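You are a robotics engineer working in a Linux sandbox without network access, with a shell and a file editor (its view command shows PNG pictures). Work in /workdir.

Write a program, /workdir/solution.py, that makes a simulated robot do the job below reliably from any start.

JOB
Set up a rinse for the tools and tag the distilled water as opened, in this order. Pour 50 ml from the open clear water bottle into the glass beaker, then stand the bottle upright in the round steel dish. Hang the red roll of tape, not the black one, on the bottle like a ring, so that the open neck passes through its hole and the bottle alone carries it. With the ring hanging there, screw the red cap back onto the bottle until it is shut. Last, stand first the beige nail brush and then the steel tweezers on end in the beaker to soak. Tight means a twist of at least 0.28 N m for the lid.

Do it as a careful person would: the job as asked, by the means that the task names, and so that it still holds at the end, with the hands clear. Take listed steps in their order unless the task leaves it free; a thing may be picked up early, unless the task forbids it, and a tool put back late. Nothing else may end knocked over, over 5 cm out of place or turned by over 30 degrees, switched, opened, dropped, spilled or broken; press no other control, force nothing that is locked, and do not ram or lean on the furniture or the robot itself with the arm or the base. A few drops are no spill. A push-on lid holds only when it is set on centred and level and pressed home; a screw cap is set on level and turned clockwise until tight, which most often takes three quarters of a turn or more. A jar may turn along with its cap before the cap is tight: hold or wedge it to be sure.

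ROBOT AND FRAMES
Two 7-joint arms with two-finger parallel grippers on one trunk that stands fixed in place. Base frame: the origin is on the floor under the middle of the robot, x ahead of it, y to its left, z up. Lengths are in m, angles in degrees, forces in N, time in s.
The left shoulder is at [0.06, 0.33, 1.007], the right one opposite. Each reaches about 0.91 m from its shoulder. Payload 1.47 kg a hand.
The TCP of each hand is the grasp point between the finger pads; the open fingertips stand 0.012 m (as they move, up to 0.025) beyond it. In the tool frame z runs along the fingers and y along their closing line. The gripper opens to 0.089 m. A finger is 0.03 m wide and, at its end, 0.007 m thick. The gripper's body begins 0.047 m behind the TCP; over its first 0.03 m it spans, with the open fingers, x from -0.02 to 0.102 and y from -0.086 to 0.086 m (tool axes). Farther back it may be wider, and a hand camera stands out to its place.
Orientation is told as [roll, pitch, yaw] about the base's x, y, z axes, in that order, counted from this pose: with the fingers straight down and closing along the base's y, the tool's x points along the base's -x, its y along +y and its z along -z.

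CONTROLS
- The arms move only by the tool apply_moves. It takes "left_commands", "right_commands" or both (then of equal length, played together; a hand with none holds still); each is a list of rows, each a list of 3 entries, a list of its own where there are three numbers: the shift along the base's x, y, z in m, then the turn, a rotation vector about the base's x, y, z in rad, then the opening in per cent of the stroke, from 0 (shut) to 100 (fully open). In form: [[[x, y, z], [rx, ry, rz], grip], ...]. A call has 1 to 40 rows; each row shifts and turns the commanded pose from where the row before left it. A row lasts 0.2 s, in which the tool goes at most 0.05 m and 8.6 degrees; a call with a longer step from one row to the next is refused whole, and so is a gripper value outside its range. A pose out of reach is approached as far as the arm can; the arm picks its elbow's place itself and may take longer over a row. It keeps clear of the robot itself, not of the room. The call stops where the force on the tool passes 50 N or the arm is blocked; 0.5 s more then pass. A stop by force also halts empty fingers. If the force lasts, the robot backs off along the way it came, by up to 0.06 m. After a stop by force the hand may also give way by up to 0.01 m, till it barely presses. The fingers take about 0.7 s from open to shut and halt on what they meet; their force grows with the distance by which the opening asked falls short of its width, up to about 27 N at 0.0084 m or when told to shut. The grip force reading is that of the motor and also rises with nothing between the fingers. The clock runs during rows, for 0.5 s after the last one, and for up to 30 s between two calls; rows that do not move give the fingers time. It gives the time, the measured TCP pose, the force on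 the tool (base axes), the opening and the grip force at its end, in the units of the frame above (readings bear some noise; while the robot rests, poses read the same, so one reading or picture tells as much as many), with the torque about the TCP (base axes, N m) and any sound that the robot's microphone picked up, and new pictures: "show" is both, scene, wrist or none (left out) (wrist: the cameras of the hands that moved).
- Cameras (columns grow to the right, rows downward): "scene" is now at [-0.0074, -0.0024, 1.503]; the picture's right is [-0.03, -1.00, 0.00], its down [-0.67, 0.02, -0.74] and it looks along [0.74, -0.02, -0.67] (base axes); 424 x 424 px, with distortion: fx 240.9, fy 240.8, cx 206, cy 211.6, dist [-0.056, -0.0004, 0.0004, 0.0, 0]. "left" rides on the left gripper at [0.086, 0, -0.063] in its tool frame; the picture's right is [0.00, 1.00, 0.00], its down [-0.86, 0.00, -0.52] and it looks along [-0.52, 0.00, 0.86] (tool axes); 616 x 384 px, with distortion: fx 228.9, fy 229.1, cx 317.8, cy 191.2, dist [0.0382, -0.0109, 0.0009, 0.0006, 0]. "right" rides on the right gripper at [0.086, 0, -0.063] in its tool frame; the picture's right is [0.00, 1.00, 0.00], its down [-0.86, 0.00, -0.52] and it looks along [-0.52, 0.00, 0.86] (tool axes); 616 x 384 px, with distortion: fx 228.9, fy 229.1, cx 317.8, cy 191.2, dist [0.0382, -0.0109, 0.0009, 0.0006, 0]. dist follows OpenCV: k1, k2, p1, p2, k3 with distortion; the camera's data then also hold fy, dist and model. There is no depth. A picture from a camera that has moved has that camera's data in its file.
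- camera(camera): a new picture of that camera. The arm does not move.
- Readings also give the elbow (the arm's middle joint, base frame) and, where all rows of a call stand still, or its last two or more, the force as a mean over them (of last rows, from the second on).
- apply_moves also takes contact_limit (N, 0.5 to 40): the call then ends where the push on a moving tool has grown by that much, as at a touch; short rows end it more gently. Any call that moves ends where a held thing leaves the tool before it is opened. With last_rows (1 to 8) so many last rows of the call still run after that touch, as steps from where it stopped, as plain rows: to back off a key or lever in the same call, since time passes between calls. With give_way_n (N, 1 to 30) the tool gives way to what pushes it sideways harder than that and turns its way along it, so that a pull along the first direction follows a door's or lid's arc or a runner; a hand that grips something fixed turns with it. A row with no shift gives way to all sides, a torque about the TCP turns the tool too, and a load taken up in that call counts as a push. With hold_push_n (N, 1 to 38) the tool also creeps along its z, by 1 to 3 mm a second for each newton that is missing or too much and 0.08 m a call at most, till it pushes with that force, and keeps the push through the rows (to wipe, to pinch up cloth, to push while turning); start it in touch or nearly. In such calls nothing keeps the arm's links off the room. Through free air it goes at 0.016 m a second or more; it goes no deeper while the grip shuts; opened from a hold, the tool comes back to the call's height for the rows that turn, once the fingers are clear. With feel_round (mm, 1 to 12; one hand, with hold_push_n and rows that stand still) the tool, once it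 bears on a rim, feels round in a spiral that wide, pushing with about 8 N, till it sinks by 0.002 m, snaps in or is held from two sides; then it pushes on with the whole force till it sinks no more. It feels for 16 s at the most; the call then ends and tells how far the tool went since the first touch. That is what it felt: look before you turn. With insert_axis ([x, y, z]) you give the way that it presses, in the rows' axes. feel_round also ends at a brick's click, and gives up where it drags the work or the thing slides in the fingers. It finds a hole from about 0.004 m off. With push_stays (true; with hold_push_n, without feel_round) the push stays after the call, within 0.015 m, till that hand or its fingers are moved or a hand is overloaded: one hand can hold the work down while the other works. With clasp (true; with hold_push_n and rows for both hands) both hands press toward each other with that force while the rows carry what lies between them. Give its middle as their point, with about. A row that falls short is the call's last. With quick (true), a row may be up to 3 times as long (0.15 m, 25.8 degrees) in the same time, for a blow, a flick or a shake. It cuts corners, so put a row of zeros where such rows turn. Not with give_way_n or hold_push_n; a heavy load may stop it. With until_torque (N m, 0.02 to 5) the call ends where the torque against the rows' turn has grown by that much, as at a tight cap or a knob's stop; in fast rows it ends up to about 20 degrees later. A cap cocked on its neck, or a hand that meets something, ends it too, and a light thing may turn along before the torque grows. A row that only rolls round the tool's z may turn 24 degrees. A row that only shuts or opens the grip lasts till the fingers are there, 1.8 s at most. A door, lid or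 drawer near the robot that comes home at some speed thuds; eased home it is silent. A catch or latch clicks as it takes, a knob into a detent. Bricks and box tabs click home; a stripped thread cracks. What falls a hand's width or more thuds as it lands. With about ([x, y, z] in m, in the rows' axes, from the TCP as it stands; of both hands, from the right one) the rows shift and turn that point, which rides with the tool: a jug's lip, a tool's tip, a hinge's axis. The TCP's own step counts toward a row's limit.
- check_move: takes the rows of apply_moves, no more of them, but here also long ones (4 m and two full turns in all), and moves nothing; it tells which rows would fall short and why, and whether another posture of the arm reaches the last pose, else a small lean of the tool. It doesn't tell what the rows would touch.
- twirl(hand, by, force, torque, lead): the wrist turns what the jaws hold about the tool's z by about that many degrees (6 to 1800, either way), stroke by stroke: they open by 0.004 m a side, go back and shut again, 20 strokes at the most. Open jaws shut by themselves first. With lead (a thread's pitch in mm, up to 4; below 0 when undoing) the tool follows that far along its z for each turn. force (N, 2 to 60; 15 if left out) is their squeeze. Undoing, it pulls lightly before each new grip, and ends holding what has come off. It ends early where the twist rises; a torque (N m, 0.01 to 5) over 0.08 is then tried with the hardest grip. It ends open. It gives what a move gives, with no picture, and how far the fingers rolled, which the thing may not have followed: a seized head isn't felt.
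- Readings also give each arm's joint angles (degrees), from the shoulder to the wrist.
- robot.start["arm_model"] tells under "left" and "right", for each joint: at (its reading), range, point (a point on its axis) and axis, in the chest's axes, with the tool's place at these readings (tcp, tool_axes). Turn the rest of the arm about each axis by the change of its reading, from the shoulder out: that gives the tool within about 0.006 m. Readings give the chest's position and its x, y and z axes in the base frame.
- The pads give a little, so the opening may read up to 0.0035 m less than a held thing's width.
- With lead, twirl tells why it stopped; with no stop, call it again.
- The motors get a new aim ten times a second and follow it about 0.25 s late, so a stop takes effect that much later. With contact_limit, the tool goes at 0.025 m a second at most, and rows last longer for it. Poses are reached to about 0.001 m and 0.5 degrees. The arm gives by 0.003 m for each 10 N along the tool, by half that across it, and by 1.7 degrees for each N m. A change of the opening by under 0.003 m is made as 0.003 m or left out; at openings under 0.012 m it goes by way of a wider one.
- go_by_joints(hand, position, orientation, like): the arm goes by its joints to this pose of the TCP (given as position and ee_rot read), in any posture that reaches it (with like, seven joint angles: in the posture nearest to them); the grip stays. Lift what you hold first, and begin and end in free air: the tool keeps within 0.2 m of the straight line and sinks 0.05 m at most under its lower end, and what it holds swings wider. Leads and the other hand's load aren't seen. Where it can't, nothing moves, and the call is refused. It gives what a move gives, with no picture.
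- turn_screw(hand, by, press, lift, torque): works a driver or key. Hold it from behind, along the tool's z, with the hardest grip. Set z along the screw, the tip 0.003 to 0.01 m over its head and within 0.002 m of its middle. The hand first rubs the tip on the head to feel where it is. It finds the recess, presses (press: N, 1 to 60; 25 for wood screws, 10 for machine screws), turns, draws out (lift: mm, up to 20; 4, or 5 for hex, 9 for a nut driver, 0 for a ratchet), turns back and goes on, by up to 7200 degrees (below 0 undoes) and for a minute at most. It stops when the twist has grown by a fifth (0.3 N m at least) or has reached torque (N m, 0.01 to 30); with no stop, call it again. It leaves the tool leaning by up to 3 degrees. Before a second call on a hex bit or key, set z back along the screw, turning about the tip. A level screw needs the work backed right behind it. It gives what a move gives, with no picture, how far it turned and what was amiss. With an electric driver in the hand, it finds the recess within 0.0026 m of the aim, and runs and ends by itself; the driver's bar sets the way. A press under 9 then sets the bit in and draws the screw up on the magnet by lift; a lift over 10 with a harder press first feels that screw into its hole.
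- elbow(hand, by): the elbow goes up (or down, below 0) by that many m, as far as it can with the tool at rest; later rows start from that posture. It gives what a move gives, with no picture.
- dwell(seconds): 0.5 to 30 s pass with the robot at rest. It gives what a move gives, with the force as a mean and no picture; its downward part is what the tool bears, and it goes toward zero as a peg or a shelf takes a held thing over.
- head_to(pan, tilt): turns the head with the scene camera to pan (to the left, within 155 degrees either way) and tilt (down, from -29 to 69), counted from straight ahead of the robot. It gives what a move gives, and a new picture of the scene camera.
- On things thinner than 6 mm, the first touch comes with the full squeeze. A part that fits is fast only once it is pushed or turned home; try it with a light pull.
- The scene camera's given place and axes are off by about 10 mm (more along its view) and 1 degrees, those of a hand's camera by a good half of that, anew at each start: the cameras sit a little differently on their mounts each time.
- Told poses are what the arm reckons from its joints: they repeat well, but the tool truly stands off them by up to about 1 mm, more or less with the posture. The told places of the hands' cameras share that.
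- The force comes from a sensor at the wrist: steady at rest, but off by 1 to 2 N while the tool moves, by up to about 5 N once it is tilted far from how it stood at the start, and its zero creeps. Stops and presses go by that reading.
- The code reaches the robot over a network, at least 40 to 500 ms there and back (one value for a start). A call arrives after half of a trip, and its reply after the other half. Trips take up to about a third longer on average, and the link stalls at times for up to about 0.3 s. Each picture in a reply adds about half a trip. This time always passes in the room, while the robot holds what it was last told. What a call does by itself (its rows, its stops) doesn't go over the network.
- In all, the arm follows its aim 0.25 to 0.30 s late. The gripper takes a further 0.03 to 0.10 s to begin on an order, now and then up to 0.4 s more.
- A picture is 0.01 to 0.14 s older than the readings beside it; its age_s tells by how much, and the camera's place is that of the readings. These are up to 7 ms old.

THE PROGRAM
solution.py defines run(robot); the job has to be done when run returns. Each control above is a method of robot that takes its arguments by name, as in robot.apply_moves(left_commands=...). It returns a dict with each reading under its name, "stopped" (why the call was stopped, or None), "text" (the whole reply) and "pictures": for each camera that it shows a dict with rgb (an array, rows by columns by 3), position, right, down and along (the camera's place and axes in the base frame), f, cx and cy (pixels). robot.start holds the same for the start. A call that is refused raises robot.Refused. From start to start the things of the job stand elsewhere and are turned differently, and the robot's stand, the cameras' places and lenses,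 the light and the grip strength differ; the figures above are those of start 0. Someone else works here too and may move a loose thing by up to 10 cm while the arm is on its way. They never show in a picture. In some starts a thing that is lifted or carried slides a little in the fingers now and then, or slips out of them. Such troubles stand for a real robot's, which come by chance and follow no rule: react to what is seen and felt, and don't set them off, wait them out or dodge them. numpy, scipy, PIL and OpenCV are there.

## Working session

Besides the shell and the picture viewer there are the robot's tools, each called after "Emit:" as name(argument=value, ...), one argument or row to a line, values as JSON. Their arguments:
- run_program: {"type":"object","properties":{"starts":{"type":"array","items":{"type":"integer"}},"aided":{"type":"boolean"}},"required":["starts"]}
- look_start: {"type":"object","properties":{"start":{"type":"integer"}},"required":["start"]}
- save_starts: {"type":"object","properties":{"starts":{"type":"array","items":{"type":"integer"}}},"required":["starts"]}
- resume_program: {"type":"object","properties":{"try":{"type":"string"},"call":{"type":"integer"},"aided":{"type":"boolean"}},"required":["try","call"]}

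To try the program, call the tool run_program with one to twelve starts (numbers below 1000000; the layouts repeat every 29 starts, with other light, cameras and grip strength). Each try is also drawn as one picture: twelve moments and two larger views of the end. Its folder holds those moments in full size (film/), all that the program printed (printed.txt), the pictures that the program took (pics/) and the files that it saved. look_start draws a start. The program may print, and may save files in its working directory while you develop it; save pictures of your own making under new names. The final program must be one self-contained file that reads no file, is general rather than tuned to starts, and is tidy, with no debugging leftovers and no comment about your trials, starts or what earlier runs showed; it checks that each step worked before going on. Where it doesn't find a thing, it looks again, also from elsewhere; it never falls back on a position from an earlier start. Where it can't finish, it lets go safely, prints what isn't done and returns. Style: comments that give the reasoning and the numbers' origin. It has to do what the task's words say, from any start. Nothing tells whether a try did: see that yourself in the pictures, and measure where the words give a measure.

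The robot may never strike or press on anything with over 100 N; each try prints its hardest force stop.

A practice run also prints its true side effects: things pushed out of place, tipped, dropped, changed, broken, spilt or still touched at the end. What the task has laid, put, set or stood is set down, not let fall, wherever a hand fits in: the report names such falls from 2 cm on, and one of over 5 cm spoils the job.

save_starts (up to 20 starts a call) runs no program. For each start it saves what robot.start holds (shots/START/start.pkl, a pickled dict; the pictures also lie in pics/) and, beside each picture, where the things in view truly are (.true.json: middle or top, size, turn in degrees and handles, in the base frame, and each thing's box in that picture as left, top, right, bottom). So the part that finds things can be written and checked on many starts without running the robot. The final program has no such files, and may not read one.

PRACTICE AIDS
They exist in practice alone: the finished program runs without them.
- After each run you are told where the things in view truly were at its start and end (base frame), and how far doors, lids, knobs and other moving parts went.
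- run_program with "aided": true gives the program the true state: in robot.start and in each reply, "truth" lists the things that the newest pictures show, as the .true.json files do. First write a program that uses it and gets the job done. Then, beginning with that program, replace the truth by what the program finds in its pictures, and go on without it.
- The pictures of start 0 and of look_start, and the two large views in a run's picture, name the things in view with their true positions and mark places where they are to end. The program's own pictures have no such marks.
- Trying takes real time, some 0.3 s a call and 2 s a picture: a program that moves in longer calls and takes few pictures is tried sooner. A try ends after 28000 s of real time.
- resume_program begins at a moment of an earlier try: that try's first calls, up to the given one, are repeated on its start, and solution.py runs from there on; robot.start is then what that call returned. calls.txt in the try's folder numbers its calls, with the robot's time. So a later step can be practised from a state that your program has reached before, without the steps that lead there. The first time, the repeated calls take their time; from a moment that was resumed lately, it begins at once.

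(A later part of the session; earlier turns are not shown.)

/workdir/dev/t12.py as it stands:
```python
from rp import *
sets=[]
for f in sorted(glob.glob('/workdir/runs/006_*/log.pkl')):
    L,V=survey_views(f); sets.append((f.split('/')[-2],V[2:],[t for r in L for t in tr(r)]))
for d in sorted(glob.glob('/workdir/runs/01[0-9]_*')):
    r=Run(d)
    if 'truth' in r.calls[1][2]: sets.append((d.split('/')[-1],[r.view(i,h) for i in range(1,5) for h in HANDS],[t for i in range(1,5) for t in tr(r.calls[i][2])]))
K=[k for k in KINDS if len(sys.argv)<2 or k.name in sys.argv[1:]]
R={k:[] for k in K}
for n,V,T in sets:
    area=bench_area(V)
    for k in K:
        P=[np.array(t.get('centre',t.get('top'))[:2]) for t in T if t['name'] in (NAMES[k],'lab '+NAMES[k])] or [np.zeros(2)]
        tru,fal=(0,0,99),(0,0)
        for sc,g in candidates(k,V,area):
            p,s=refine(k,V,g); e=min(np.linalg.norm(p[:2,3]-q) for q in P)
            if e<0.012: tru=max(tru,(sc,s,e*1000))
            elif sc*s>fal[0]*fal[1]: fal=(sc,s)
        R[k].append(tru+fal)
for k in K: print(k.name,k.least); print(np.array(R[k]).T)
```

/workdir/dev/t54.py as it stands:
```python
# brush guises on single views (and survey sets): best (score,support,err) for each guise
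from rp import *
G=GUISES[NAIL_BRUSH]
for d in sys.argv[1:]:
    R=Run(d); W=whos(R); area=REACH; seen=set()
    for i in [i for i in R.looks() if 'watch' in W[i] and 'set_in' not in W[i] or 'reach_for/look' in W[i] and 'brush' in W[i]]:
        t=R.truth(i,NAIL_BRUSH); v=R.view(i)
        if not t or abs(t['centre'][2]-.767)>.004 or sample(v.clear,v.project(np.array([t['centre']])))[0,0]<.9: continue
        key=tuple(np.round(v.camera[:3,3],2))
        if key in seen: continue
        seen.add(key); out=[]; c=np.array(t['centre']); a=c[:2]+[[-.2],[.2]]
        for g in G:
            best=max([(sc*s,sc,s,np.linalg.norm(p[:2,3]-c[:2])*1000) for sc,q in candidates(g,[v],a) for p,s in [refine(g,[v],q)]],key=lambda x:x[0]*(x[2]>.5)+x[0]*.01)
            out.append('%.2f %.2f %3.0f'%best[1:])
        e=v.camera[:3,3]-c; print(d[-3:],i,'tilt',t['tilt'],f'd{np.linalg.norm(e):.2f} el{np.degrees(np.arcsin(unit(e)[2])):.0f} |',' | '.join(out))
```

```bash
cd /workdir; cat src/f_job.py
```

```text
# ------------------------------------------------------------------------------------- pouring

AMOUNT = 50.0                # ml
EMPTY_BOTTLE = 0.5           # N; with it, the model below has 2.25 N begin to run at 92 degrees


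def first_drop(weight):
    """The tilt at which a bottle of this weight begins to run: where its water reaches the lip."""
    heights, step = np.linspace(0.003, BOTTLE_H, 120, retstep=True)
    radii = np.interp(heights, [SHOULDER_H, NECK_H], [BOTTLE_R - 0.001, MOUTH_R - 0.003])
    tilts = np.arange(110, 30, -0.5)
    level = radii[-1] - (BOTTLE_H - heights) / np.tan(np.radians(tilts))[:, None]
    level = np.clip(level / radii, -1, 1)
    kept = (radii ** 2 * (np.arccos(level) - level * np.sqrt(1 - level ** 2))).sum(1) * step * 1e6
    return np.interp((weight - EMPTY_BOTTLE) / ML, kept, tilts)


def likelihood(error, spread):
    """Near to a normal density, but with tails that a stray reading cannot empty."""
    return (1 + (error / spread) ** 2 / 6) ** -3.5


class Stream:
    """How much has run out: many guesses at how the bottle runs, weighed against the scale.

    As weighed on this bottle, each degree beyond the first drop lets out 27 ml in the end, and
    what is still to come falls off with a time constant of 3.6 s.
    """

    def __init__(self, onset, time):
        chance = np.random.default_rng(0)
        off, (a, b, c) = chance.uniform(-3, 3, 40000), chance.normal(size=(3, 40000))
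        self.onset, self.weights = onset + off, likelihood(off, 0.5)
        self.per_degree, self.fade = 27 * np.exp(0.15 * a), 3.6 * np.exp(0.2 * b)
        self.zero = 1.2 * c      # ml; the error in the weight of the full bottle
        self.out, self.tilt, self.time = np.zeros(len(off)), 0.0, time
        self.force_zeros = []    # what each reading since the last move makes of the force's zero

    def after(self, seconds):
        to_come = np.maximum(self.per_degree * (self.tilt - self.onset) - self.out, 0)
        return self.out + to_come * (1 - np.exp(-seconds / self.fade))

    def amount(self, seconds_ahead=0.0):
        return np.average(self.after(seconds_ahead), weights=self.weights)

    def tilt_for(self, amount):
        """The tilt that lets out less than this in the end, in five cases out of six."""
        tilts = self.onset + amount / self.per_degree
        order = np.argsort(tilts)
        return np.interp(self.weights.sum() / 6, np.cumsum(self.weights[order]), tilts[order])

    def tilted(self, tilt, time):
        self.out, self.time = self.after(time - self.time), time
        self.tilt, self.force_zeros = tilt, []

    def weighed(self, by_torque, by_force, time):
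        """Take in the two readings of the loss, in ml."""
        self.out, self.time = self.after(time - self.time), time
        self.weights *= likelihood(by_torque - self.out - self.zero, 4)
        if self.force_zeros:
            self.weights *= likelihood(by_force - self.out - np.mean(self.force_zeros[-6:], 0), 2)
        self.force_zeros.append(by_force - self.out)
        self.weights /= self.weights.sum()


# ------------------------------------------------------------------------------------- the job

GRASP_H, HOLD_H = 0.14, 0.11     # on the bottle: high enough to see its collar; clear of the cap
RING_H = 0.202                   # the tape's underside, once it rests on the bottle's shoulder
CAP_SET_H, CAP_SHUT_H = 0.227, 0.224    # the cap's rim: set on the thread, and screwed down


def side_grasps(height, best):
    return [(abs(azimuth - best) / 100, pose(height * UP, axes_from(heading(azimuth), UP)))
            for azimuth in range(-30, 91, 10)]


def top_grasps(kind, clearance):
    height = tip_reach(GRIPS[kind].width) + clearance
    return [(0, pose(height * UP, from_angles([0, 0, yaw]))) for yaw in range(0, 360, 15)]


def end_grasp(kind, length, end, tilt, camera, depth, clearance):
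    """A grasp on one end of a lying tool, tilted so that the hand stays out of the beaker.

    The fingertips reach `depth` along the tool. With camera = 1 the camera faces its free end.
    """
    inward, (cos, sin, _) = -end * X, heading(tilt)
    axes = axes_from(cos * inward - sin * UP, camera * (sin * inward + cos * UP))
    corners = np.array([[x, 0, tip_reach(GRIPS[kind].width)] for x in (-0.015, 0.015)]) @ axes.T
    return pose((depth - length / 2 - (corners @ inward).max()) * inward
                + (clearance - corners[:, 2].min()) * UP, axes)


class Job(Cell):
    """The steps. Each can be begun again after a Trouble, and then does what is still missing."""

    def __init__(self, robot):
        super().__init__(robot)
        self.poured = 0.0
        self.water = None        # the bottle's weight
        self.brush = None        # how it stands, in the beaker's axes
        self.gap = None          # from the beaker's axis to the room beside the brush

    def dish_poses(self, azimuth):
        """With the bottle over the dish, where its foot clears the beaker too, and down in it."""
        hand, dish = self.right, self.where(DISH)
        down = pose(dish[:3, 3] + DISH_FLOOR * UP, hand.upright(2, azimuth))
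        return hand.carrying(at_height(down, BENCH + BEAKER_H + 0.02)), hand.carrying(down)

    def take_bottle(self):
        hand = self.right
        if hand.holds is BOTTLE:
            return
        bottle, dish = self.where(BOTTLE), self.where(DISH)

        def then(tool):
            # The posture cannot be changed later, so it has to allow the pour and the dish too.
            lifted = shifted(tool, 0.13 * UP)
            over = pose([*dish[:2, 3], lifted[2, 3]],
                        axes_from(heading(bearing(dish[:3, 3] - hand.arm.points[0]) + 5), UP))
            return [Leg(p, 0.07, near=(BOTTLE,))
                    for p in (lifted, lifted @ pose(axes=turn(UP, 105)), lifted, over)]

        self.reach_for(hand, BOTTLE, side_grasps(GRASP_H, bearing(bottle[:3, 3] - hand.arm.points[0])),
                       then)
        tare = hand.weight(4)
        self.lift(hand, BOTTLE)
        self.water = hand.weight(4) - tare

    def spout(self, azimuth, tilt, aside=False):
        """The tool's pose that holds the bottle at this tilt, with its lip over the beaker.

        The heights keep the bottle's side 2 cm from the rim. Aside, the camera sees all of the
        rim, and the hand is higher than the beaker.
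        """
        hand, along, right = self.right, heading(azimuth), heading(azimuth - 90)
        roll = turn(along, tilt)
        height = np.interp(tilt, [0, 45, 70, 80, 90], [0.27, 0.19, 0.06, 0.035, 0.022])
        lip = self.where(BEAKER)[:3, 3] + (BEAKER_H + height) * UP - 0.005 * right
        if aside:
            lip += 0.03 * right - 0.08 * along + np.interp(tilt, [45, 70], [0, 0.065]) * UP
        return hand.carrying(pose(lip - roll @ (BOTTLE_H * UP + MOUTH_R * right),
                                  roll @ hand.upright(2, azimuth)))

    def pour(self):
        hand = self.right
        if self.poured >= AMOUNT - 3:
            return
        self.take_bottle()
        self.where(BEAKER)
        self.park(self.left)
        onset = first_drop(self.water - self.poured * ML)
        rest = onset - 3 - 0.15 * abs(onset - 92)       # the model is surest near 92 degrees
        steep = min(70, rest - 10)

        def lead_in(azimuth):
            return [self.spout(azimuth, tilt, True) for tilt in (0, steep * 0.65, steep)]

        options = [Option([hand.leg(tool) for tool in lead_in(azimuth)]
                          + [hand.leg(self.spout(azimuth, tilt), (BEAKER,)) for tilt in (steep, onset + 6)],
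                          abs(azimuth - 15) / 100, azimuth) for azimuth in range(-30, 81, 10)]
        azimuth = self.go(hand, options, 'to the beaker').note
        hand.way_out = lead_in(azimuth)[::-1]
        hand.move(*lead_in(azimuth)[1:], step=0.03, degrees=6)
        self.confirm(BEAKER, hand.look())
        hand.way_out.insert(0, self.spout(azimuth, steep))
        hand.move(*(self.spout(azimuth, tilt) for tilt in (steep, (steep + rest) / 2, rest)),
                  step=0.02, degrees=3)
        self.confirm(BEAKER, hand.look(), glimpse=True)
        hand.move(self.spout(azimuth, rest))
        self.let_run(azimuth, rest, onset)
        print(f'poured {self.poured:.0f} ml')
        hand.back_out()

    def let_run(self, azimuth, rest, onset):
        """Tilt on in small steps, and back to `rest` as the amount is reached; then weigh again."""
        hand, before = self.right, self.poured
        full = hand.weight(12)
        self.confirm(BEAKER, hand.look(), glimpse=True)
        stream = Stream(onset, self.readings['t'])

        def tilt_to(tilt):
            hand.move(self.spout(azimuth, tilt), degrees=3)
            stream.tilted(lean(hand.thing), self.readings['t'] - 0.3)    # a call ends with a rest

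        def weigh():
            stream.weighed(*(full - hand.weigh()) / ML, self.readings['t'])
            self.poured = before + stream.amount()

        deadline = self.readings['t'] + 120
        while self.poured < AMOUNT - 3:
            # Aiming up to 35 ml ahead, and 7 ml beyond in the end, gives a stream of 10 and at last
            # 2 ml a second. It runs on for 0.9 s after the order to stop; a reading takes 1 s.
            while before + stream.amount(0.9 + 0.5) < AMOUNT:
                if self.readings['t'] > deadline:
                    raise Trouble('no more water comes out of the bottle')
                tilt = stream.tilt_for(min(AMOUNT - before + 7, stream.amount() + 35))
                if tilt > stream.tilt + 0.15 and (len(stream.force_zeros) >= 4 or stream.tilt < rest + 1):
                    tilt_to(tilt)
                weigh()
            tilt_to(rest)
            for _ in range(8):
                weigh()

    def stand_bottle(self):
        if BOTTLE not in self.delivered:
            self.set_in_dish()

        def seen(view):
            views = [self.clear_view(v) for v in (view, self.left.look())]
            place = track(BOTTLE, views, self.places[BOTTLE])
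            if place is not None:
                self.places[BOTTLE] = place
            return place is not None

        self.verify(BOTTLE, self.right, shifted(self.where(BOTTLE), SHOULDER_H * UP), seen,
                    'the bottle is not standing in the dish')
        if apart(self.places[BOTTLE], self.places[DISH]) > DISH_FLOOR_R - BOTTLE_R:
            self.delivered.discard(BOTTLE)
            raise Trouble('the bottle is not standing on the flat of the dish')

    def set_in_dish(self):
        """The bottle hides the dish from its own hand, so the other hand's camera guides it."""
        hand = self.right
        self.take_bottle()
        self.where(DISH)
        self.park(self.left)
        options = [Option([hand.leg(over), hand.leg(down, (DISH,)),
                           Leg(backed(down, 0.13), STROKE, near=(DISH,))], abs(azimuth - 42) / 100, azimuth)
                   for azimuth in range(0, 91, 10) for over, down in [self.dish_poses(azimuth)]]
        azimuth = self.go(hand, options, 'to the dish').note
        self.confirm(DISH, self.watch(self.left, self.places[DISH][:3, 3] + DISH_H * UP))
        hand.look()
        over, down = self.dish_poses(azimuth)
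        hand.way_out = [over]
        hand.move(shifted(down, (DISH_H - DISH_FLOOR + 0.012) * UP), step=0.025)
        self.confirm(DISH, self.left.look())
        hand.look()
        short = hand.touch(shifted(self.dish_poses(azimuth)[1], -0.012 * UP), step=0.004)
        if not 0.002 < short < 0.022:
            raise Trouble('the bottle did not meet the floor of the dish')
        self.places[BOTTLE] = pose([*hand.thing[:2, 3], BENCH + DISH_FLOOR])
        self.deliver(hand, STROKE, backed(hand.tool, 0.13))

    def deliver(self, hand, opening, *way_out):
        self.delivered.add(hand.holds)
        hand.way_out = list(way_out)
        hand.release(opening)
        hand.back_out()

    def on_neck(self, azimuth, height, back=0.0):
        """The left tool's pose with its load on the bottle's axis; `back` is away from the camera."""
        hand, bottle = self.left, self.places[BOTTLE]
        return hand.carrying(pose(bottle[:3, 3] + height * UP - back * heading(azimuth),
                                  hand.upright(0, azimuth)))

    def bring_to_neck(self, lowest, roll=0):
        """Bring the left hand's load over the neck, with the camera looking straight down on it."""
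        hand, options = self.left, []
        for azimuth in range(0, 360, 15):
            over = self.on_neck(azimuth, BOTTLE_H + 0.025)
            legs = [hand.leg(self.on_neck(azimuth, BOTTLE_H + 0.04, 0.05))]
            legs += [hand.leg(over @ pose(axes=turn(UP, a)), (BOTTLE,)) for a in (-roll, roll, 0)]
            options.append(Option(legs + [hand.leg(self.on_neck(azimuth, lowest), (BOTTLE,))], 0, azimuth))
        return self.go(hand, options, 'to the neck').note

    def lower_on_neck(self, azimuth, seat):
        """Lower the load over the neck until it rests. Returns how far above its seat that is."""
        hand = self.left
        hand.move(self.on_neck(azimuth, BOTTLE_H + 0.009), step=0.02)
        hand.way_out = [shifted(hand.tool, 0.03 * UP)]
        hand.look()
        hand.move(self.on_neck(azimuth, BOTTLE_H + 0.004))
        return hand.touch(self.on_neck(azimuth, seat - 0.008)) - 0.008

    def hang_tape(self):
        hand = self.left
        if TAPE not in self.delivered:
            self.where(BOTTLE)
            self.take(hand, TAPE, top_grasps(TAPE, 0.005))
            azimuth = self.bring_to_neck(RING_H)
            self.confirm(BOTTLE, hand.look())
            if abs(self.lower_on_neck(azimuth, RING_H)) > 0.007:
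                raise Trouble('the tape did not come down on the shoulder of the bottle')
            self.deliver(hand, STROKE, self.on_neck(azimuth, BOTTLE_H + 0.025),
                         self.on_neck(azimuth, BOTTLE_H + 0.04, 0.05))
        self.verify(TAPE, hand, shifted(self.places[BOTTLE], RING_H * UP), self.see_ring,
                    'the tape is not hanging on the bottle')

    def see_ring(self, view):
        """Whether the tape hangs on the bottle. It centres itself, so it marks the neck too."""
        before = self.places[BOTTLE]
        ring = track(TAPE, [self.clear_view(view)], shifted(before, RING_H * UP))
        if ring is not None:
            self.places[BOTTLE] = shifted(ring, -RING_H * UP)
            if apart(ring, before) > 0.015:
                raise Trouble('the bottle had been moved')
        return ring is not None

    def screw_cap(self):
        hand, helper = self.left, self.right
        if CAP in self.delivered:
            return
        self.take(hand, CAP, top_grasps(CAP, 0.009))
        azimuth = self.bring_to_neck(CAP_SET_H, roll=60)
        if not self.see_ring(hand.look()):
            raise Trouble('the ring is no longer to be seen on the bottle')
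        self.hold_bottle()
        self.see_ring(hand.look())                # the fingers draw the bottle to their middle
        if self.lower_on_neck(azimuth, CAP_SET_H) > 0.008:
            hand.play(rows_through([hand.tool] * 3, 0), hold_push_n=5, feel_round=4)
        if abs(hand.thing[2, 3] - self.places[BOTTLE][2, 3] - CAP_SET_H) > 0.007:
            raise Trouble('the cap did not come down on the thread')
        self.tighten()
        self.deliver(hand, GRIPS[CAP].opening, *hand.way_out)
        helper.release(STROKE)
        helper.back_out()

    def tighten(self):
        """Turn the cap until it resists with 0.4 N m, safely above the 0.28 that count as tight.

        A cap that is cocked on its thread resists too, but early and aslant; it is taken off again.
        """
        hand, turned = self.left, dict(hand='left', force=25)
        reply = hand.command('twirl', by=900, torque=0.4, lead=3, **turned)
        place, support = fit(CAP, [hand.view(self.call('camera', camera='left'))],
                             shifted(self.places[BOTTLE], CAP_SHUT_H * UP),
                             np.array([0.002, 0.002, 0.004, 0.05, 0.05, 0]))
        askew = support > 0.5 and (lean(place) > 7 or place[2, 3] > self.places[BOTTLE][2, 3] + CAP_SET_H + 0.004)
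        if askew or 'torque' not in (reply['stopped'] or '') or abs(reply['fingers rolled']) < 120:
            hand.command('twirl', by=-540, torque=0.6, lead=-3, **turned)
            raise Trouble('the cap did not screw down level and tight')

    def hold_bottle(self):
        hand = self.right
        options = [Option([Leg(backed(tool, 0.13, 0.03), STROKE),
                           Leg(tool, STROKE, near=(BOTTLE,))], cost, grasp)
                   for cost, grasp in side_grasps(HOLD_H, 42) for tool in [self.places[BOTTLE] @ grasp]]
        grasp = self.go(hand, options, 'to the bottle').note
        hand.way_out = [backed(self.places[BOTTLE] @ grasp, 0.11), hand.tool]
        self.see_ring(self.left.look())
        hand.move(backed(self.places[BOTTLE] @ grasp, 0.07), step=0.03)
        if hand.touch(self.places[BOTTLE] @ grasp, force=3, step=0.005) > 0.004:
            raise Trouble('the fingers met something on their way to the bottle')
        hand.seize(BOTTLE)

    def on_end(self, size, azimuth, offset, height):
        """The right tool's pose with its load upended, the free end this far over the beaker's floor."""
        hand = self.right
        free = -np.sign(inverse(hand.grasp)[0, 3])
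        axes = axes_from(heading(azimuth), -free * UP)
        end = self.places[BEAKER][:3, 3] + offset + (BEAKER_FLOOR + height) * UP
        return hand.carrying(pose(end - axes @ [free * size[0] / 2, 0, size[2] / 2], axes))

    def soak(self, kind, size, grasps, offset, opening):
        """Stand a tool in the beaker, `offset(azimuth)` from its axis. Returns the tool's pose."""
        hand, over = self.right, BEAKER_H + 0.015
        try:
            self.take(hand, kind, grasps)
        except NoWay:                             # its ends are hemmed in: lay it elsewhere first
            self.take(hand, kind, [(0, shifted(end_grasp(kind, 0, 1, tilt, camera, 0.015, 0.001), x * X))
                                   for tilt in (70, 90, 110) for camera in (1, -1) for x in (-0.03, 0, 0.02)])
            self.put_down(hand)
            self.take(hand, kind, grasps)
        self.where(BEAKER)
        self.park(self.left)
        options = []
        for azimuth in range(0, 360, 20):
            above, inside = (self.on_end(size, azimuth, offset(azimuth), h) for h in (over, 0.01))
            # A camera below the fingers sees all of the rim from a little way back and up; one
            # above them has to look past them.
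            shifts = ([0.06 * heading(azimuth) + 0.05 * UP] if above[2, 0] < 0 else
                      [0.09 * heading(azimuth) + side * 0.12 * above[:3, 1] for side in (1, -1)])
            options += [Option([hand.leg(shifted(above, shift)), hand.leg(above),
                                hand.leg(inside, (BEAKER,))], 0, azimuth) for shift in shifts]
        azimuth = self.go(hand, options, 'to the beaker').note
        self.confirm(BEAKER, hand.look())
        hand.move(self.on_end(size, azimuth, offset(azimuth), over), step=0.025)
        hand.way_out = [hand.tool]
        hand.look()
        # The brush is hardly longer than the beaker is deep, so a finger meets the rim while its
        # end is still 1 to 2 cm over the floor. The tweezers reach the floor.
        height = hand.touch(self.on_end(size, azimuth, offset(azimuth), -0.008), step=0.004) - 0.008
        if not -0.007 < height < 0.024:
            raise Trouble(f'the {kind.name} did not come down to the floor of the beaker')
        standing = shifted(hand.thing, -height * UP)
        hand.move(shifted(hand.tool, 0.001 * UP))
        self.deliver(hand, opening, backed(hand.tool, 0.04, 0.01), backed(hand.tool, 0.06, 0.06))
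        return standing

    def soak_brush(self):
        if NAIL_BRUSH not in self.delivered:
            grasps = [(cost, end_grasp(NAIL_BRUSH, BRUSH[0], end, tilt, camera, depth, 0.003))
                      for end in (1, -1) for cost, tilt, camera, depth in
                      ((0, 50, 1, 0.027), (0.2, 42, 1, 0.027), (0.2, 60, 1, 0.026), (0.7, 72, -1, 0.024),
                       (0.9, 82, -1, 0.022), (1.1, 92, -1, 0.021))]
            # Its bristles go near the wall, which leaves room behind its flat back.
            standing = self.soak(NAIL_BRUSH, BRUSH, grasps, lambda azimuth: -0.005 * heading(azimuth), 0.042)
            self.brush = inverse(self.places[BEAKER]) @ standing
        self.verify(NAIL_BRUSH, self.right, shifted(self.where(BEAKER), BEAKER_H * UP), self.see_brush,
                    'the nail brush is not standing in the beaker', from_here=False)

    def see_brush(self, view):
        """Whether the brush stands in the beaker. Also finds the widest room beside it."""
        beaker = self.confirm(BEAKER, view)
        place, support = fit(NAIL_BRUSH, [view], beaker @ self.brush,
                             np.array([0.001, 0.006, 0.006, 0.2, 0.08, 0.08]), slack=0.012)
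        if support > 0.4:
            spots = circle(0.022)
            lines = apply(inverse(place) @ beaker, spots[:, None] + np.outer([0.005, BEAKER_H], UP))
            outside = np.maximum(abs(lines - BRUSH[2] / 2 * UP) - BRUSH / 2, 0)
            self.gap = spots[np.argmax(np.linalg.norm(outside, axis=2).min(1))]
        return support > 0.4

    def soak_tweezers(self):
        if STEEL_TWEEZERS not in self.delivered:
            # They lie only 9 mm high, so the fingertips go right down to the bench.
            grasps = [(cost, end_grasp(STEEL_TWEEZERS, TWEEZERS[0], -1, tilt, camera, 0.021, 0.0005))
                      for cost, tilt, camera in ((0, 90, -1), (0.4, 80, -1), (0.6, 100, -1), (1, 70, -1),
                                                 (1.5, 60, 1))]
            self.soak(STEEL_TWEEZERS, TWEEZERS, grasps, lambda azimuth: self.gap, 0.022)
        # They were felt on the beaker's floor, but hardly show there; on the bench they would.
        view = self.watch(self.right, self.where(BEAKER)[:3, 3] + BEAKER_H * UP, (0.2, 0.26), 10)
        beaker = self.confirm(BEAKER, view)
        fallen = find(STEEL_TWEEZERS, [view], beaker[:2, 3] + [[-0.16], [0.16]])
        if fallen is not None and apart(fallen, beaker) > 0.06:
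            self.delivered.discard(STEEL_TWEEZERS)
            self.places[STEEL_TWEEZERS] = fallen
            raise Trouble('the tweezers have fallen beside the beaker')

    def clear_hands(self):
        for hand in self.hands:
            self.park(hand)

    def recover(self, regrasp):
        """Bring both hands back into free air. The left goes first, as it works above the right."""
        for hand in self.hands:
            if not hand.holds and hand.opening == 0:
                hand.release(min(hand.width + 0.02, STROKE))
            hand.back_out()
        for hand in self.hands:
            if hand.holds and regrasp:
                self.put_down(hand)


def persist(job, name, step):
    """Try a step up to seven times. After every third failure, what is held is taken anew."""
    for failures in range(7):
        try:
            if failures:
                job.recover(regrasp=failures % 3 == 0)
            step()
            return True
        except Trouble as trouble:
            print(f'{name}: {trouble}')
    return False


def run(robot):
    job = Job(robot)
    steps = [('look the bench over', job.survey),
             ('pour 50 ml into the beaker', job.pour),
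             ('stand the bottle in the dish', job.stand_bottle),
             ('hang the red tape on the bottle', job.hang_tape),
             ('screw the cap on', job.screw_cap),
             ('stand the nail brush in the beaker', job.soak_brush),
             ('stand the tweezers in the beaker', job.soak_tweezers)]
    while steps and persist(job, *steps[0]):
        steps.pop(0)
    persist(job, 'let go', lambda: job.recover(regrasp=True))
    persist(job, 'take the hands away', job.clear_hands)
    print('not done: ' + '; '.join(name for name, _ in steps) if steps else 'done')
```

```bash
cd /workdir; cat src/d_arm.py; cat dev/wrap.py; cat dev/e_drop.py
```

```text
# ------------------------------------------------------------------------------- the arm model
# Bodies are sets of spheres (x, y, z, radius); obstacles are upright columns (x, y, radius, top).

NO_SPHERES = np.zeros((0, 4))
PALM = np.array([[0, y, -0.073, 0.026] for y in (-0.026, 0, 0.026)]
                + [[0, y, -0.115, 0.035] for y in (-0.015, 0.015)]
                + [[0, 0, z, 0.045] for z in (-0.16, -0.21, -0.26)]
                + [[0.09, 0, -0.08, 0.027], [0.06, 0, -0.11, 0.012],      # the camera on its stalk
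                   [-0.042, 0, -0.108, 0.026]])                           # the box opposite it
POSTS = np.array([[-0.03, 0, 0.08, 1.6], [0.06, 0.33, 0.06, 1.07], [0.06, -0.33, 0.06, 1.07]])
CLUTTER = 0.03               # the small things that lie about near the job are lower than this
HIGH = 1.12                  # a TCP up here carries the tools well over everything


def finger_spheres(width):
    tip, inner = tip_reach(width), width / 2
    one = np.array([[x, inner + 0.0035, tip - 0.004, 0.004] for x in (-0.011, 0.011)]
                   + [[x, inner + 0.0065, tip - 0.022, 0.007] for x in (-0.009, 0.009)]
                   + [[0, inner + 0.008, tip - 0.048, 0.014],
                      [0, 0.048 + 0.337 * width, tip - 0.083, 0.012]])
    return np.vstack([one, one * [1, -1, 1, 1]])


def placed(frames, spheres):
    """Spheres given in a frame's own axes, for one frame or a stack of them."""
    centres = spheres[:, :3] @ np.swapaxes(frames[..., :3, :3], -1, -2) + frames[..., None, :3, 3]
    return np.concatenate([centres, np.broadcast_to(spheres[:, 3:], centres.shape[:-1] + (1,))], -1)


def column_gap(spheres, columns):
    if not len(columns) or not spheres.shape[-2]:
        return np.ones(spheres.shape[:-2])
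    s = spheres[..., None, :]
    out = np.hypot(s[..., 0] - columns[:, 0], s[..., 1] - columns[:, 1]) - columns[:, 2]
    over = s[..., 2] - columns[:, 3]
    gap = np.where((out > 0) & (over > 0), np.hypot(out, over), np.maximum(out, over))
    return (gap - s[..., 3]).min((-1, -2))


def sphere_gap(spheres, others):
    squares = ((spheres[..., :3] ** 2).sum(-1)[..., None] + (others[:, :3] ** 2).sum(-1)
               - 2 * spheres[..., :3] @ others[:, :3].T)
    return (np.sqrt(np.maximum(squares, 0)) - spheres[..., 3:] - others[:, 3]).min((-1, -2))


class Arm:
    """Forward and inverse kinematics, for many postures at once."""

    def __init__(self, start, name):
        model = start['arm_model'][name]
        chest = pose(start['chest position'], np.array(start['chest axes']).T)
        self.at = np.radians(model['at'])
        self.points = apply(chest, np.array(model['point']))
        self.axes = unit(np.array(model['axis']) @ chest[:3, :3].T)
        self.tool = chest @ pose(
            model['tcp'], Rotation.from_matrix(np.array(model['tool_axes']).T).as_matrix())
        self.twists = np.zeros((7, 4, 4))
        for twist, axis, point in zip(self.twists, self.axes, self.points):
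            twist[:3, :3] = np.cross(np.eye(3), axis)
            twist[:3, 3] = -np.cross(axis, point)
        # The elbow is straight at 23 degrees, and folds the arm onto itself beyond about 160.
        limits = np.array(model['range'], float) + [3, -3]
        limits[3], limits[5, 1] = (28, 162), 150
        self.low, self.high = np.radians(limits).T
        # Beyond these, the shoulder is turned over or the wrist is bent backward.
        limits[0, 0], limits[2, 1], limits[5, 0] = -45, 45, 0
        self.easy = np.radians(limits).T

    def forward(self, q):
        """The tool's pose, and each joint's point and axis."""
        frame, points, axes = np.eye(4), [], []
        for twist, point, axis, angle in zip(self.twists, self.points, self.axes, (q - self.at).T):
            angle = angle[:, None, None]
            frame = frame @ (np.eye(4) + np.sin(angle) * twist + (1 - np.cos(angle)) * (twist @ twist))
            points.append(frame[:, :3, :3] @ point + frame[:, :3, 3])
            axes.append(frame[:, :3, :3] @ axis)
        return frame @ self.tool, np.stack(points, 1), np.stack(axes, 1)

    def solve(self, targets, q, steps):
        """Damped least-norm steps toward the targets, which is how the rows move the arm too."""
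        free = np.ones(q.shape)
        for step in range(steps + 1):
            tool, points, axes = self.forward(q)
            spin = 0.5 * np.cross(tool[:, :3, :3], targets[:, :3, :3], axis=1).sum(2)
            error = np.c_[targets[:, :3, 3] - tool[:, :3, 3], 0.3 * spin]
            reached = np.linalg.norm(error, axis=1) < 0.001
            if step == steps or (step and reached.all()):
                return q, reached & (np.einsum('nij,nij->n', tool[:, :3, :3], targets[:, :3, :3]) > 2)
            slopes = np.concatenate([np.cross(axes, tool[:, None, :3, 3] - points), 0.3 * axes], 2)
            slopes *= free[..., None]
            change = (slopes @ np.linalg.solve(np.swapaxes(slopes, 1, 2) @ slopes + 1e-4 * np.eye(6),
                                               error[..., None]))[..., 0]
            change /= np.maximum(1, abs(change).max(1, keepdims=True) / 0.5)
            # A joint that has run into its limit sits the next step out.
            q, wanted = np.clip(q + change, self.low, self.high), q + change
            free = np.where(q == wanted, 1.0, 0.02)

    def links(self, q):
        """Spheres over the upper arm, the elbow, the forearm and the wrist."""
        points = self.forward(q.reshape(-1, 7))[1]
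        shoulder, elbow, wrist = points[:, 0], points[:, 3], points[:, 5]
        centres = [(shoulder + elbow) / 2] + [elbow + s * (wrist - elbow) for s in np.linspace(0, 1, 5)]
        radii = np.broadcast_to([[0.06], [0.07], [0.06], [0.06], [0.06], [0.055]], (len(points), 6, 1))
        return np.concatenate([np.stack(centres, 1), radii], 2).reshape(*q.shape[:-1], 6, 4)


# ------------------------------------------------------------------------------ planning moves

@dataclass
class Leg:
    """A straight move to a pose. `near` names the things that the hand is meant to come up to."""
    tool: np.ndarray
    width: float
    load: np.ndarray = None  # spheres in tool axes
    near: tuple = ()


@dataclass
class Option:
    """One way of doing something: its legs, how much it is disliked, and the caller's note."""
    legs: list
    cost: float = 0.0
    note: object = None


@dataclass
class Way:
    """How to get to an option's first pose: by rows through `via`, or by way of a new posture."""
    cost: float
    option: Option
    via: list = None
    posture: np.ndarray = None


def between(a, b, step=0.035, degrees=14):
    """Poses along the straight move from a to b, without a itself."""
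    shift, spin = difference(a, b)
    count = int(np.ceil(max(np.linalg.norm(shift) / step,
                            np.degrees(np.linalg.norm(spin)) / degrees, 1e-6)))
    shares = np.arange(1, count + 1)[:, None] / count
    poses = np.tile(np.eye(4), (count, 1, 1))
    poses[:, :3, :3] = Rotation.from_rotvec(shares * spin).as_matrix() @ a[:3, :3]
    poses[:, :3, 3] = a[:3, 3] + shares * shift
    return poses


def tightness(gap):
    """The cost of passing this closely: none beyond 3 cm, and ruled out under 2 mm."""
    return np.where(gap < 0.002, np.inf, 2 * np.clip(1 - gap / 0.03, 0, 1) ** 2)


class Planner:
    """Weighs moves of one arm against the bench, the things on it and the other arm."""

    def __init__(self, arm, other_arm, columns, front):
        self.arm, self.other_arm, self.columns, self.front = arm, other_arm, columns, front

    def columns_but(self, near=()):
        return np.vstack([NO_SPHERES] + [c for kind, c in self.columns.items() if kind not in near])

    def bench_gap(self, spheres):
        out = self.front - spheres[..., 0]
        over = spheres[..., 2] - BENCH - CLUTTER
        gap = np.where((out > 0) & (over > 0), np.hypot(out, over), np.maximum(out, over))
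        return (gap - spheres[..., 3]).min(-1)

    def hand_gap(self, poses, leg):
        """How much room the hand and its load have at each pose."""
        tips = np.vstack([finger_spheres(leg.width), NO_SPHERES if leg.load is None else leg.load])
        body = placed(poses, np.vstack([PALM, tips]))
        low = body[..., :len(PALM), :] if leg.near else body
        return np.min([column_gap(body, self.columns_but(leg.near)), self.bench_gap(low) + 0.01,
                       column_gap(body, POSTS), sphere_gap(body, self.other_arm) - 0.005], 0)

    def link_gap(self, q):
        links = self.arm.links(q)
        return np.min([column_gap(links, self.columns_but()), self.bench_gap(links),
                       column_gap(links[..., :4, :], POSTS[:1]), column_gap(links[..., 4:, :], POSTS),
                       sphere_gap(links, self.other_arm) - 0.01], 0)

    def path(self, start, legs):
        """The poses along the legs, and the least room that the hand has on the way."""
        poses, gap = [start[None]], 1.0
        for leg in legs:
            poses.append(between(poses[-1][-1], leg.tool))
            gap = min(gap, self.hand_gap(poses[-1], leg).min())
        return np.concatenate(poses), gap

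    def follow(self, paths, q):
        """Follow each path from its posture. Returns the costs and the last postures."""
        length = max(map(len, paths))
        poses = np.stack([path[np.minimum(np.arange(length), len(path) - 1)] for path in paths])
        postures, cost = [q], np.zeros(len(q))
        for k in range(1, length):
            live = np.isfinite(cost) & (k < np.array([len(path) for path in paths]))
            q = q.copy()
            if live.any():
                q[live], reached = self.arm.solve(poses[live, k], q[live], 7)
                cost[live] += np.where(reached, 0, np.inf)
            postures.append(q)
        postures = np.stack(postures, 1)
        live = np.isfinite(cost)
        if live.any():
            way = postures[live]
            margin = np.degrees(np.minimum(way - self.arm.low, self.arm.high - way)[:, 1:].min((1, 2)))
            jump = np.degrees(abs(np.diff(way, axis=1)).max((1, 2)))     # large near a singularity
            odd = np.maximum(self.arm.easy[0] - way, way - self.arm.easy[1]).max(1).clip(0, 0.5).sum(1)
            cost[live] += (np.clip(1 - margin / 20, 0, 1) ** 2 + np.clip(jump / 20 - 1, 0, None) + 2 * odd
                           + tightness(self.link_gap(way).min(1) - 0.005))
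        return cost, q

    def gate(self, tool):
        """A pose high over the given one, and near enough for the wrist to get up there."""
        high = at_height(tool, max(tool[2, 3], HIGH))
        wrist = backed(high, 0.247)[:3, 3] - self.arm.points[0]
        room = np.sqrt(max(0.6 ** 2 - wrist[2] ** 2, 0.09))
        return shifted(high, -unit(wrist * [1, 1, 0]) * max(np.hypot(*wrist[:2]) - room, 0))

    def stretch(self, option):
        """The cost of having the wrist near the end of its reach."""
        wrists = np.array([backed(leg.tool, 0.247)[:3, 3] for leg in option.legs])
        far = np.linalg.norm(wrists - self.arm.points[0], axis=1).max()
        return np.inf if far > 0.76 else 10 * max(far - 0.62, 0)

    def shortlist(self, options, count=20):
        """The options that leave the hand the most room, each with its cost."""
        rated = [(option.cost + self.stretch(option)
                  + tightness(self.path(option.legs[0].tool, option.legs)[1]), option)
                 for option in options]
        rated = sorted((r for r in rated if np.isfinite(r[0])), key=lambda r: r[0])
        return rated[:count]

    def by_rows(self, here, q, rated):
        """Ways that keep the arm's posture."""
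        ways, paths = [], []
        for cost, option in rated:
            entry = option.legs[0]
            rest = self.path(entry.tool, option.legs[1:])[0][1:]
            had = self.hand_gap(here[None], Leg(here, entry.width, entry.load))[0]
            rise = shifted(here, max(entry.tool[2, 3] - here[2, 3], 0.05) * UP)
            for extra, via in ((0, []), (0.15, [rise]), (0.15, [self.gate(entry.tool)]),
                               (0.3, [self.gate(here), self.gate(entry.tool)]),
                               (0.4, [rise, self.gate(here), self.gate(entry.tool)])):
                poses, gap = self.path(here, [Leg(tool, entry.width, entry.load)
                                              for tool in via + [entry.tool]])
                # A hand that is close to something already may move on, only not closer still.
                extra += tightness(gap + max(0.03 - had, 0) * (gap > had - 0.001))
                if np.isfinite(extra):
                    paths.append(np.concatenate([poses, rest]))
                    ways.append(Way(cost + extra + 0.01 * len(paths[-1]), option, via=via))
        if ways:
            for way, cost in zip(ways, self.follow(paths, np.tile(q, (len(ways), 1)))[0]):
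                way.cost += cost
        return [way for way in ways if np.isfinite(way.cost)]

    def by_joints(self, q, rated, seeds=28):
        """Ways that begin with a swing into a new posture, high over the option's first pose."""
        starts = []
        for cost, option in rated:
            entry = option.legs[0]
            gate = self.gate(entry.tool)
            poses, gap = self.path(gate, [Leg(gate, entry.width, entry.load)] + option.legs)
            if gap >= 0.002:
                starts.append((cost + 0.01 * len(poses), option, poses))
        if not starts:
            return []
        index = np.repeat(np.arange(len(starts)), seeds)
        guesses = np.random.default_rng(0).uniform(*self.arm.easy, (len(index), 7))
        postures, reached = self.arm.solve(np.stack([starts[i][2][0] for i in index]), guesses, 25)
        index, postures = index[reached], postures[reached]
        if not len(index):
            return []
        costs, ends = self.follow([starts[i][2] for i in index], postures)
        elbow_height = self.arm.links(ends)[:, 1, 2]
        costs += 0.5 + 0.12 * abs(postures - q).max(1) + 3 * np.clip(1.1 - elbow_height, 0, None)
        return [Way(starts[i][0] + cost, starts[i][1], posture=posture)
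                for i, cost, posture in zip(index, costs, postures)
                if np.isfinite(cost) and abs(posture - q).max() > 0.3]

    def joint_route(self, start, goal, leg):
        """Postures from one to the other, by way of a third where the direct swing is not clear.

        Each swing also meets go_by_joints' own bounds, so that it has no reason to go round.
        """
        spread = np.linspace(0, 1, 150)[:, None] * np.random.default_rng(0).normal(size=(150, 7))
        middles = np.clip((start + goal) / 2 + spread, self.arm.low + 0.1, self.arm.high - 0.1)
        shares = np.linspace(0, 1, 13)[:, None]

        def clear(a, b):
            q = a[:, None] + shares * (b - a)[:, None]
            poses = self.arm.forward(q.reshape(-1, 7))[0].reshape(*q.shape[:2], 4, 4)
            p = poses[..., :3, 3]
            line = p[:, :1] + shares * (p[:, -1:] - p[:, :1])
            return ((np.linalg.norm(p - line, axis=2).max(1) < 0.19)
                    & (p[..., 2].min(1) > np.minimum(p[:, 0, 2], p[:, -1, 2]) - 0.045)
                    & (self.hand_gap(poses, leg).min(1) > 0.03) & (self.link_gap(q).min(1) > 0.015))

        if clear(start[None], goal[None])[0]:
            return [goal]
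        good = clear(np.tile(start, (150, 1)), middles) & clear(middles, np.tile(goal, (150, 1)))
        return [middles[np.argmax(good)], goal] if good.any() else None



# ---- dev wrapper (not part of the final program)
import pickle as _pickle, sys as _sys, traceback as _tb, time as _time
_core_run, _core_fit, _core_candidates, _core_print = run, fit, candidates, print
_NAMES = {'distilled water bottle': 'bottle', 'beaker': 'beaker', 'parts dish': 'dish', 'insulating tape': 'red tape', 'lid': 'cap', 'nail brush': 'nail brush', 'tweezers': 'tweezers'}
_MID = {'bottle': 0.1215, 'beaker': 0.095, 'dish': 0.02, 'red tape': 0.0095, 'cap': 0.011, 'nail brush': 0.017, 'tweezers': 0.0045}
_LOG = None
def _log(*a): _core_print(*a, file=_LOG, flush=True)
def _mm(v): return '(' + ','.join(f'{1000 * x:.1f}' for x in v) + ')'
def _who():
    f, names = _sys._getframe(2), []
    while f:
        n = f.f_code.co_name
        if n in ('run', '_core_run'): break
        if n not in ('call', 'command', 'play', '<listcomp>', '<genexpr>'): names.append(n)
        f = f.f_back
    return '/'.join(names[::-1])
class _Recorder:
    def __init__(s, robot):
        s.robot, s.start, s.Refused, s.n, s.calls, s.truth = robot, robot.start, robot.Refused, 0, [], {}
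        s.black = None; s.keep('start', {}, robot.start)
    def keep(s, name, args, r):
        r = dict(r)
        if r.get('pictures'): r['pictures'] = {c: {k: v for k, v in p.items() if k != 'rgb'} for c, p in r['pictures'].items()}
        s.calls.append((name, args, r))
        T = r.get('truth') or []
        for t in (T['things'] if isinstance(T, dict) else T):
            n = _NAMES.get(t['name'])
            if n and r.get('pictures'):
                c = np.array(t.get('centre', t.get('top')))
                if n == 'beaker': c[2] += 0.091
                if n == 'dish': c[2] += 0.006
                if n == 'red tape':
                    if s.black is None and t.get('yaw') == -90.0: s.black = c
                    if s.black is not None and np.linalg.norm(c - s.black) < 0.004: continue
                old = s.truth.get(n)
                if old is not None and np.linalg.norm(c - old[0]) > 0.0015 and name != 'start': _log(f'      TRUE {n} {_mm(old[0])} -> {_mm(c)} yaw {t.get("yaw")} tilt {t.get("tilt")}')
                s.truth[n] = (c, t.get('yaw'), t.get('tilt'), s.n)
    def __getattr__(s, name):
        def call(**args):
            s.n += 1
            try: r = getattr(s.robot, name)(**args)
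            except s.Refused as e:
                s.calls.append((name, args, e.__class__.__name__ + str(e))); _log(s.n, _who(), name, 'REFUSED', e); raise
            h = args.get('hand') or ('left' if 'left_commands' in args else 'right'); info = ''
            if name == 'camera': info = args['camera']
            elif name == 'check_move': info = ' '.join(str(v) for k, v in r.items() if 'short' in k)[:300]
            elif name == 'dwell':
                z = from_angles(r['right_ee_rot'])[:, 2]
                info = f"{(np.array(r['right_torque']) + np.cross(LEVER * z, r['right_ft_force'])) @ np.cross(UP, z) / LEVER:.2f} {-r['right_mean force'][2]:.2f}"
            else:
                R = from_angles(r[h + '_ee_rot'])
                info = f"{h[0]} {_mm(r[h + '_position'])} x^{np.degrees(np.arccos(np.clip(R[2, 0], -1, 1))):.1f} w{r[h + '_gripper_width'] * 1000:.1f} F{r[h + '_ft_force']} q{[round(a) for a in r[h + '_joint angles']]}".replace(', ', ',')
                if name == 'twirl': info += f" rolled {r.get('fingers rolled')} strokes {r.get('strokes')}"
            _log(s.n, f"{r.get('t', 0):.1f}", _who(), info, *(['STOP', r['stopped'][:140]] if r.get('stopped') else []), *[l for l in r.get('text', '').split('\n') if 'heard' in l])
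            s.keep(name, args, r)
            return r
        return call
def run(robot):
    global _LOG, fit, candidates, print
    _LOG = open('log.txt', 'w'); rec = _Recorder(robot)
    def fit(kind, views, guess, *a, **k):
        place, support = _core_fit(kind, views, guess, *a, **k)
        mid = apply(place, _MID[kind.name] * UP); t = rec.truth.get(kind.name)
        _log(f'      fit {kind.name} {support:.2f} at {_mm(mid)} lean {lean(place):.1f} d{_mm(place[:3, 3] - guess[:3, 3])}' + (f' err {_mm(mid - t[0])}' + '?' * (t[3] != rec.n) if t else ''))
        return place, support
    def candidates(kind, *a, **k):
        c = _core_candidates(kind, *a, **k); _log(f'      cand {kind.name}', [round(float(s), 2) for s, _ in c]); return c
    def print(*a): _core_print(*a); _log('>>>', *a)
    try: _core_run(rec)
    except Exception: _tb.print_exc(); _log(_tb.format_exc())
    _pickle.dump(rec.calls, open('calls.pkl', 'wb'))

# ---- experiment: drop things on purpose and picture how they land
def _experiment(rec):
    job = Job(rec); job.survey(); rng = np.random.default_rng(int(abs(rec.start['left_joint angles'][0]) * 1000 + job.places[BOTTLE][0, 3] * 1e5))
    def pictures(hand, kind, spot):
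        for dist, steep in (((0.34, 0.42), 1), ((0.2, 0.26), 10), ((0.2, 0.28), -3)):
            try: job.watch(hand, spot, dist, steep)
            except Trouble as t: print('watch', t); continue
            c, yaw, tilt, n = rec.truth[kind.name]
            if n == rec.n: spot = np.r_[c[:2], BENCH]
        print(kind.name, 'landed', c, yaw, tilt, n == rec.n)
        return c, yaw, tilt
    def drop(hand, kind, height, most):
        spot = max(job.free_spots(hand), key=lambda s: min(s[1][0, 3] - job.area[0, 0], 0.16) - 0.05 * s[0])[1]
        options = []
        for _ in range(30):
            axes = turn(UP, rng.uniform(-40, 40)) @ hand.thing[:3, :3] @ turn(Y, rng.uniform(-most, most)) @ turn(X, rng.uniform(-most, most) * 0.7)
            options.append(Option([hand.leg(hand.carrying(pose(spot[:3, 3] + height * UP, axes)))], rng.uniform(0, 2)))
        job.go(hand, options, 'to drop')
        print(kind.name, 'dropped from', hand.thing[:3, 3].round(3), 'lean', round(lean(hand.thing)))
        hand.release(STROKE); job.lose(kind, spot)
        return pictures(hand, kind, spot[:3, 3])
    R, L = job.right, job.left
    steps = [(R, NAIL_BRUSH, [(0, end_grasp(NAIL_BRUSH, 0, 1, t, 1, 0.015, 0.003)) for t in (70, 90, 110)] + [(0, end_grasp(NAIL_BRUSH, 0, -1, t, 1, 0.015, 0.003)) for t in (70, 90, 110)], 0.13, 80, 3),
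             (R, STEEL_TWEEZERS, [(0, end_grasp(STEEL_TWEEZERS, TWEEZERS[0], -1, t, c, 0.021, 0.0005)) for t in (90, 70) for c in (1, -1)], 0.14, 80, 1),
             (L, TAPE, top_grasps(TAPE, 0.005), 0.15, 5, 1), (L, CAP, top_grasps(CAP, 0.009), 0.15, 5, 1)]
    for hand, kind, grasps, height, most, times in steps:
        try:
            job.take(hand, kind, grasps)
            for n in range(times):
                c, yaw, tilt = drop(hand, kind, height, most)
                if n + 1 == times or abs(c[2] - 0.767) > 0.004: break
                place = pose([*c[:2], BENCH], turn(UP, yaw))
                g = job.go(hand, [Option([Leg(backed(place @ g, 0.08), 0.07), Leg(place @ g, 0.07)], 0, g) for _, g in grasps], 'again').note
                hand.touch(place @ g, force=4, step=0.005); hand.move(opening=0); print('width', hand.width)
                hand.holds, hand.grasp = kind, inverse(hand.tool) @ place
                hand.move(shifted(hand.tool, 0.1 * UP))
        except Trouble as t:
            print(kind.name, t)
            try: job.recover(True)
            except Trouble: pass
_core_run = _experiment
```

```bash
cd /workdir; cat t12.py; cat dev/rp.py; cat t54.py; ls runs
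```

```text
from core import *
class Run:
    def __init__(s,d):
        s.d=d=d if d.startswith('/') else '/workdir/runs/'+d; s.calls=pickle.load(open(d+'/calls.pkl','rb')); s.eyes={h:Eye() for h in HANDS}; s.state=[]; cur={}
        for n,a,r in s.calls:
            if isinstance(r,dict): cur={**cur,**r}
            s.state.append(cur)
        try: cal=pickle.load(open(d+'/cal.pkl','rb'))
        except FileNotFoundError:
            V=[s.view(i,h) for i in range(5) for h in HANDS]; calibrate(V); learn_wood(V); cal={h:(e.mount,e.wood) for h,e in s.eyes.items()}; pickle.dump(cal,open(d+'/cal.pkl','wb'))
        for h in HANDS: s.eyes[h].mount,s.eyes[h].wood=cal[h]
    def file(s,i,h):
        idx=[j for j,c in enumerate(s.calls) if isinstance(c[2],dict) and h in (c[2].get('pictures') or {})]
        F=sorted(glob.glob(f'{s.d}/pics/*_{h}.png')); assert len(F)==len(idx),(len(F),len(idx)); return F[idx.index(i)]
    def pic(s,i,h): return dict(s.calls[i][2]['pictures'][h],rgb=cv2.imread(s.file(i,h))[...,::-1].copy())
    def view(s,i,h=None):
        h=h or s.calls[i][1]['camera']; r=s.state[i]
        return View(s.pic(i,h),s.eyes[h],pose(r[h+'_position'],from_angles(r[h+'_ee_rot'])),r[h+'_gripper_width'])
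    def looks(s): return [i for i,c in enumerate(s.calls) if c[0]=='camera']
    def truth(s,i,k):
        tt=[t for t in tr(s.calls[i][2]) if t['name']==NAMES[k] and not(k is TAPE and t['yaw']==-90.0)]
        return tt[0] if tt else None
    def place(s,i,k):
        t=s.truth(i,k)
        if t is None: return None
        if k in (BEAKER,DISH): return pose([*t['top'][:2],BENCH])
        return pose(np.array(t['centre'])-[0,0,t['size'][2]/2],turn(UP,t['yaw']*k.long))
def whos(R):
    log=open(R.d+'/log.txt').read().split('\n'); return {int(l.split()[0]):l.split()[2] for l in log if l[:1].isdigit() and len(l.split())>2}
003_start0
004_start0
005_start0
005_start16
005_start27
006_start29
006_start30
006_start31
006_start32
006_start33
006_start34
006_start35
006_start36
006_start37
006_start38
006_start39
006_start40
007_start0
007_start29
007_start58
007_start87
008_start0
008_start29
008_start58
008_start87
009_start0
010_start101
010_start109
010_start113
010_start116
011_start205
011_start206
011_start207
011_start208
012_start203
012_start204
012_start205
012_start206
013_start207
013_start208
013_start209
013_start210
013_start211
013_start212
013_start213
013_start214
014_start210
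015_start210
016_start210
017_start215
017_start217
017_start218
017_start219cat: t12.py: No such file or directory
cat: t54.py: No such file or directory
```

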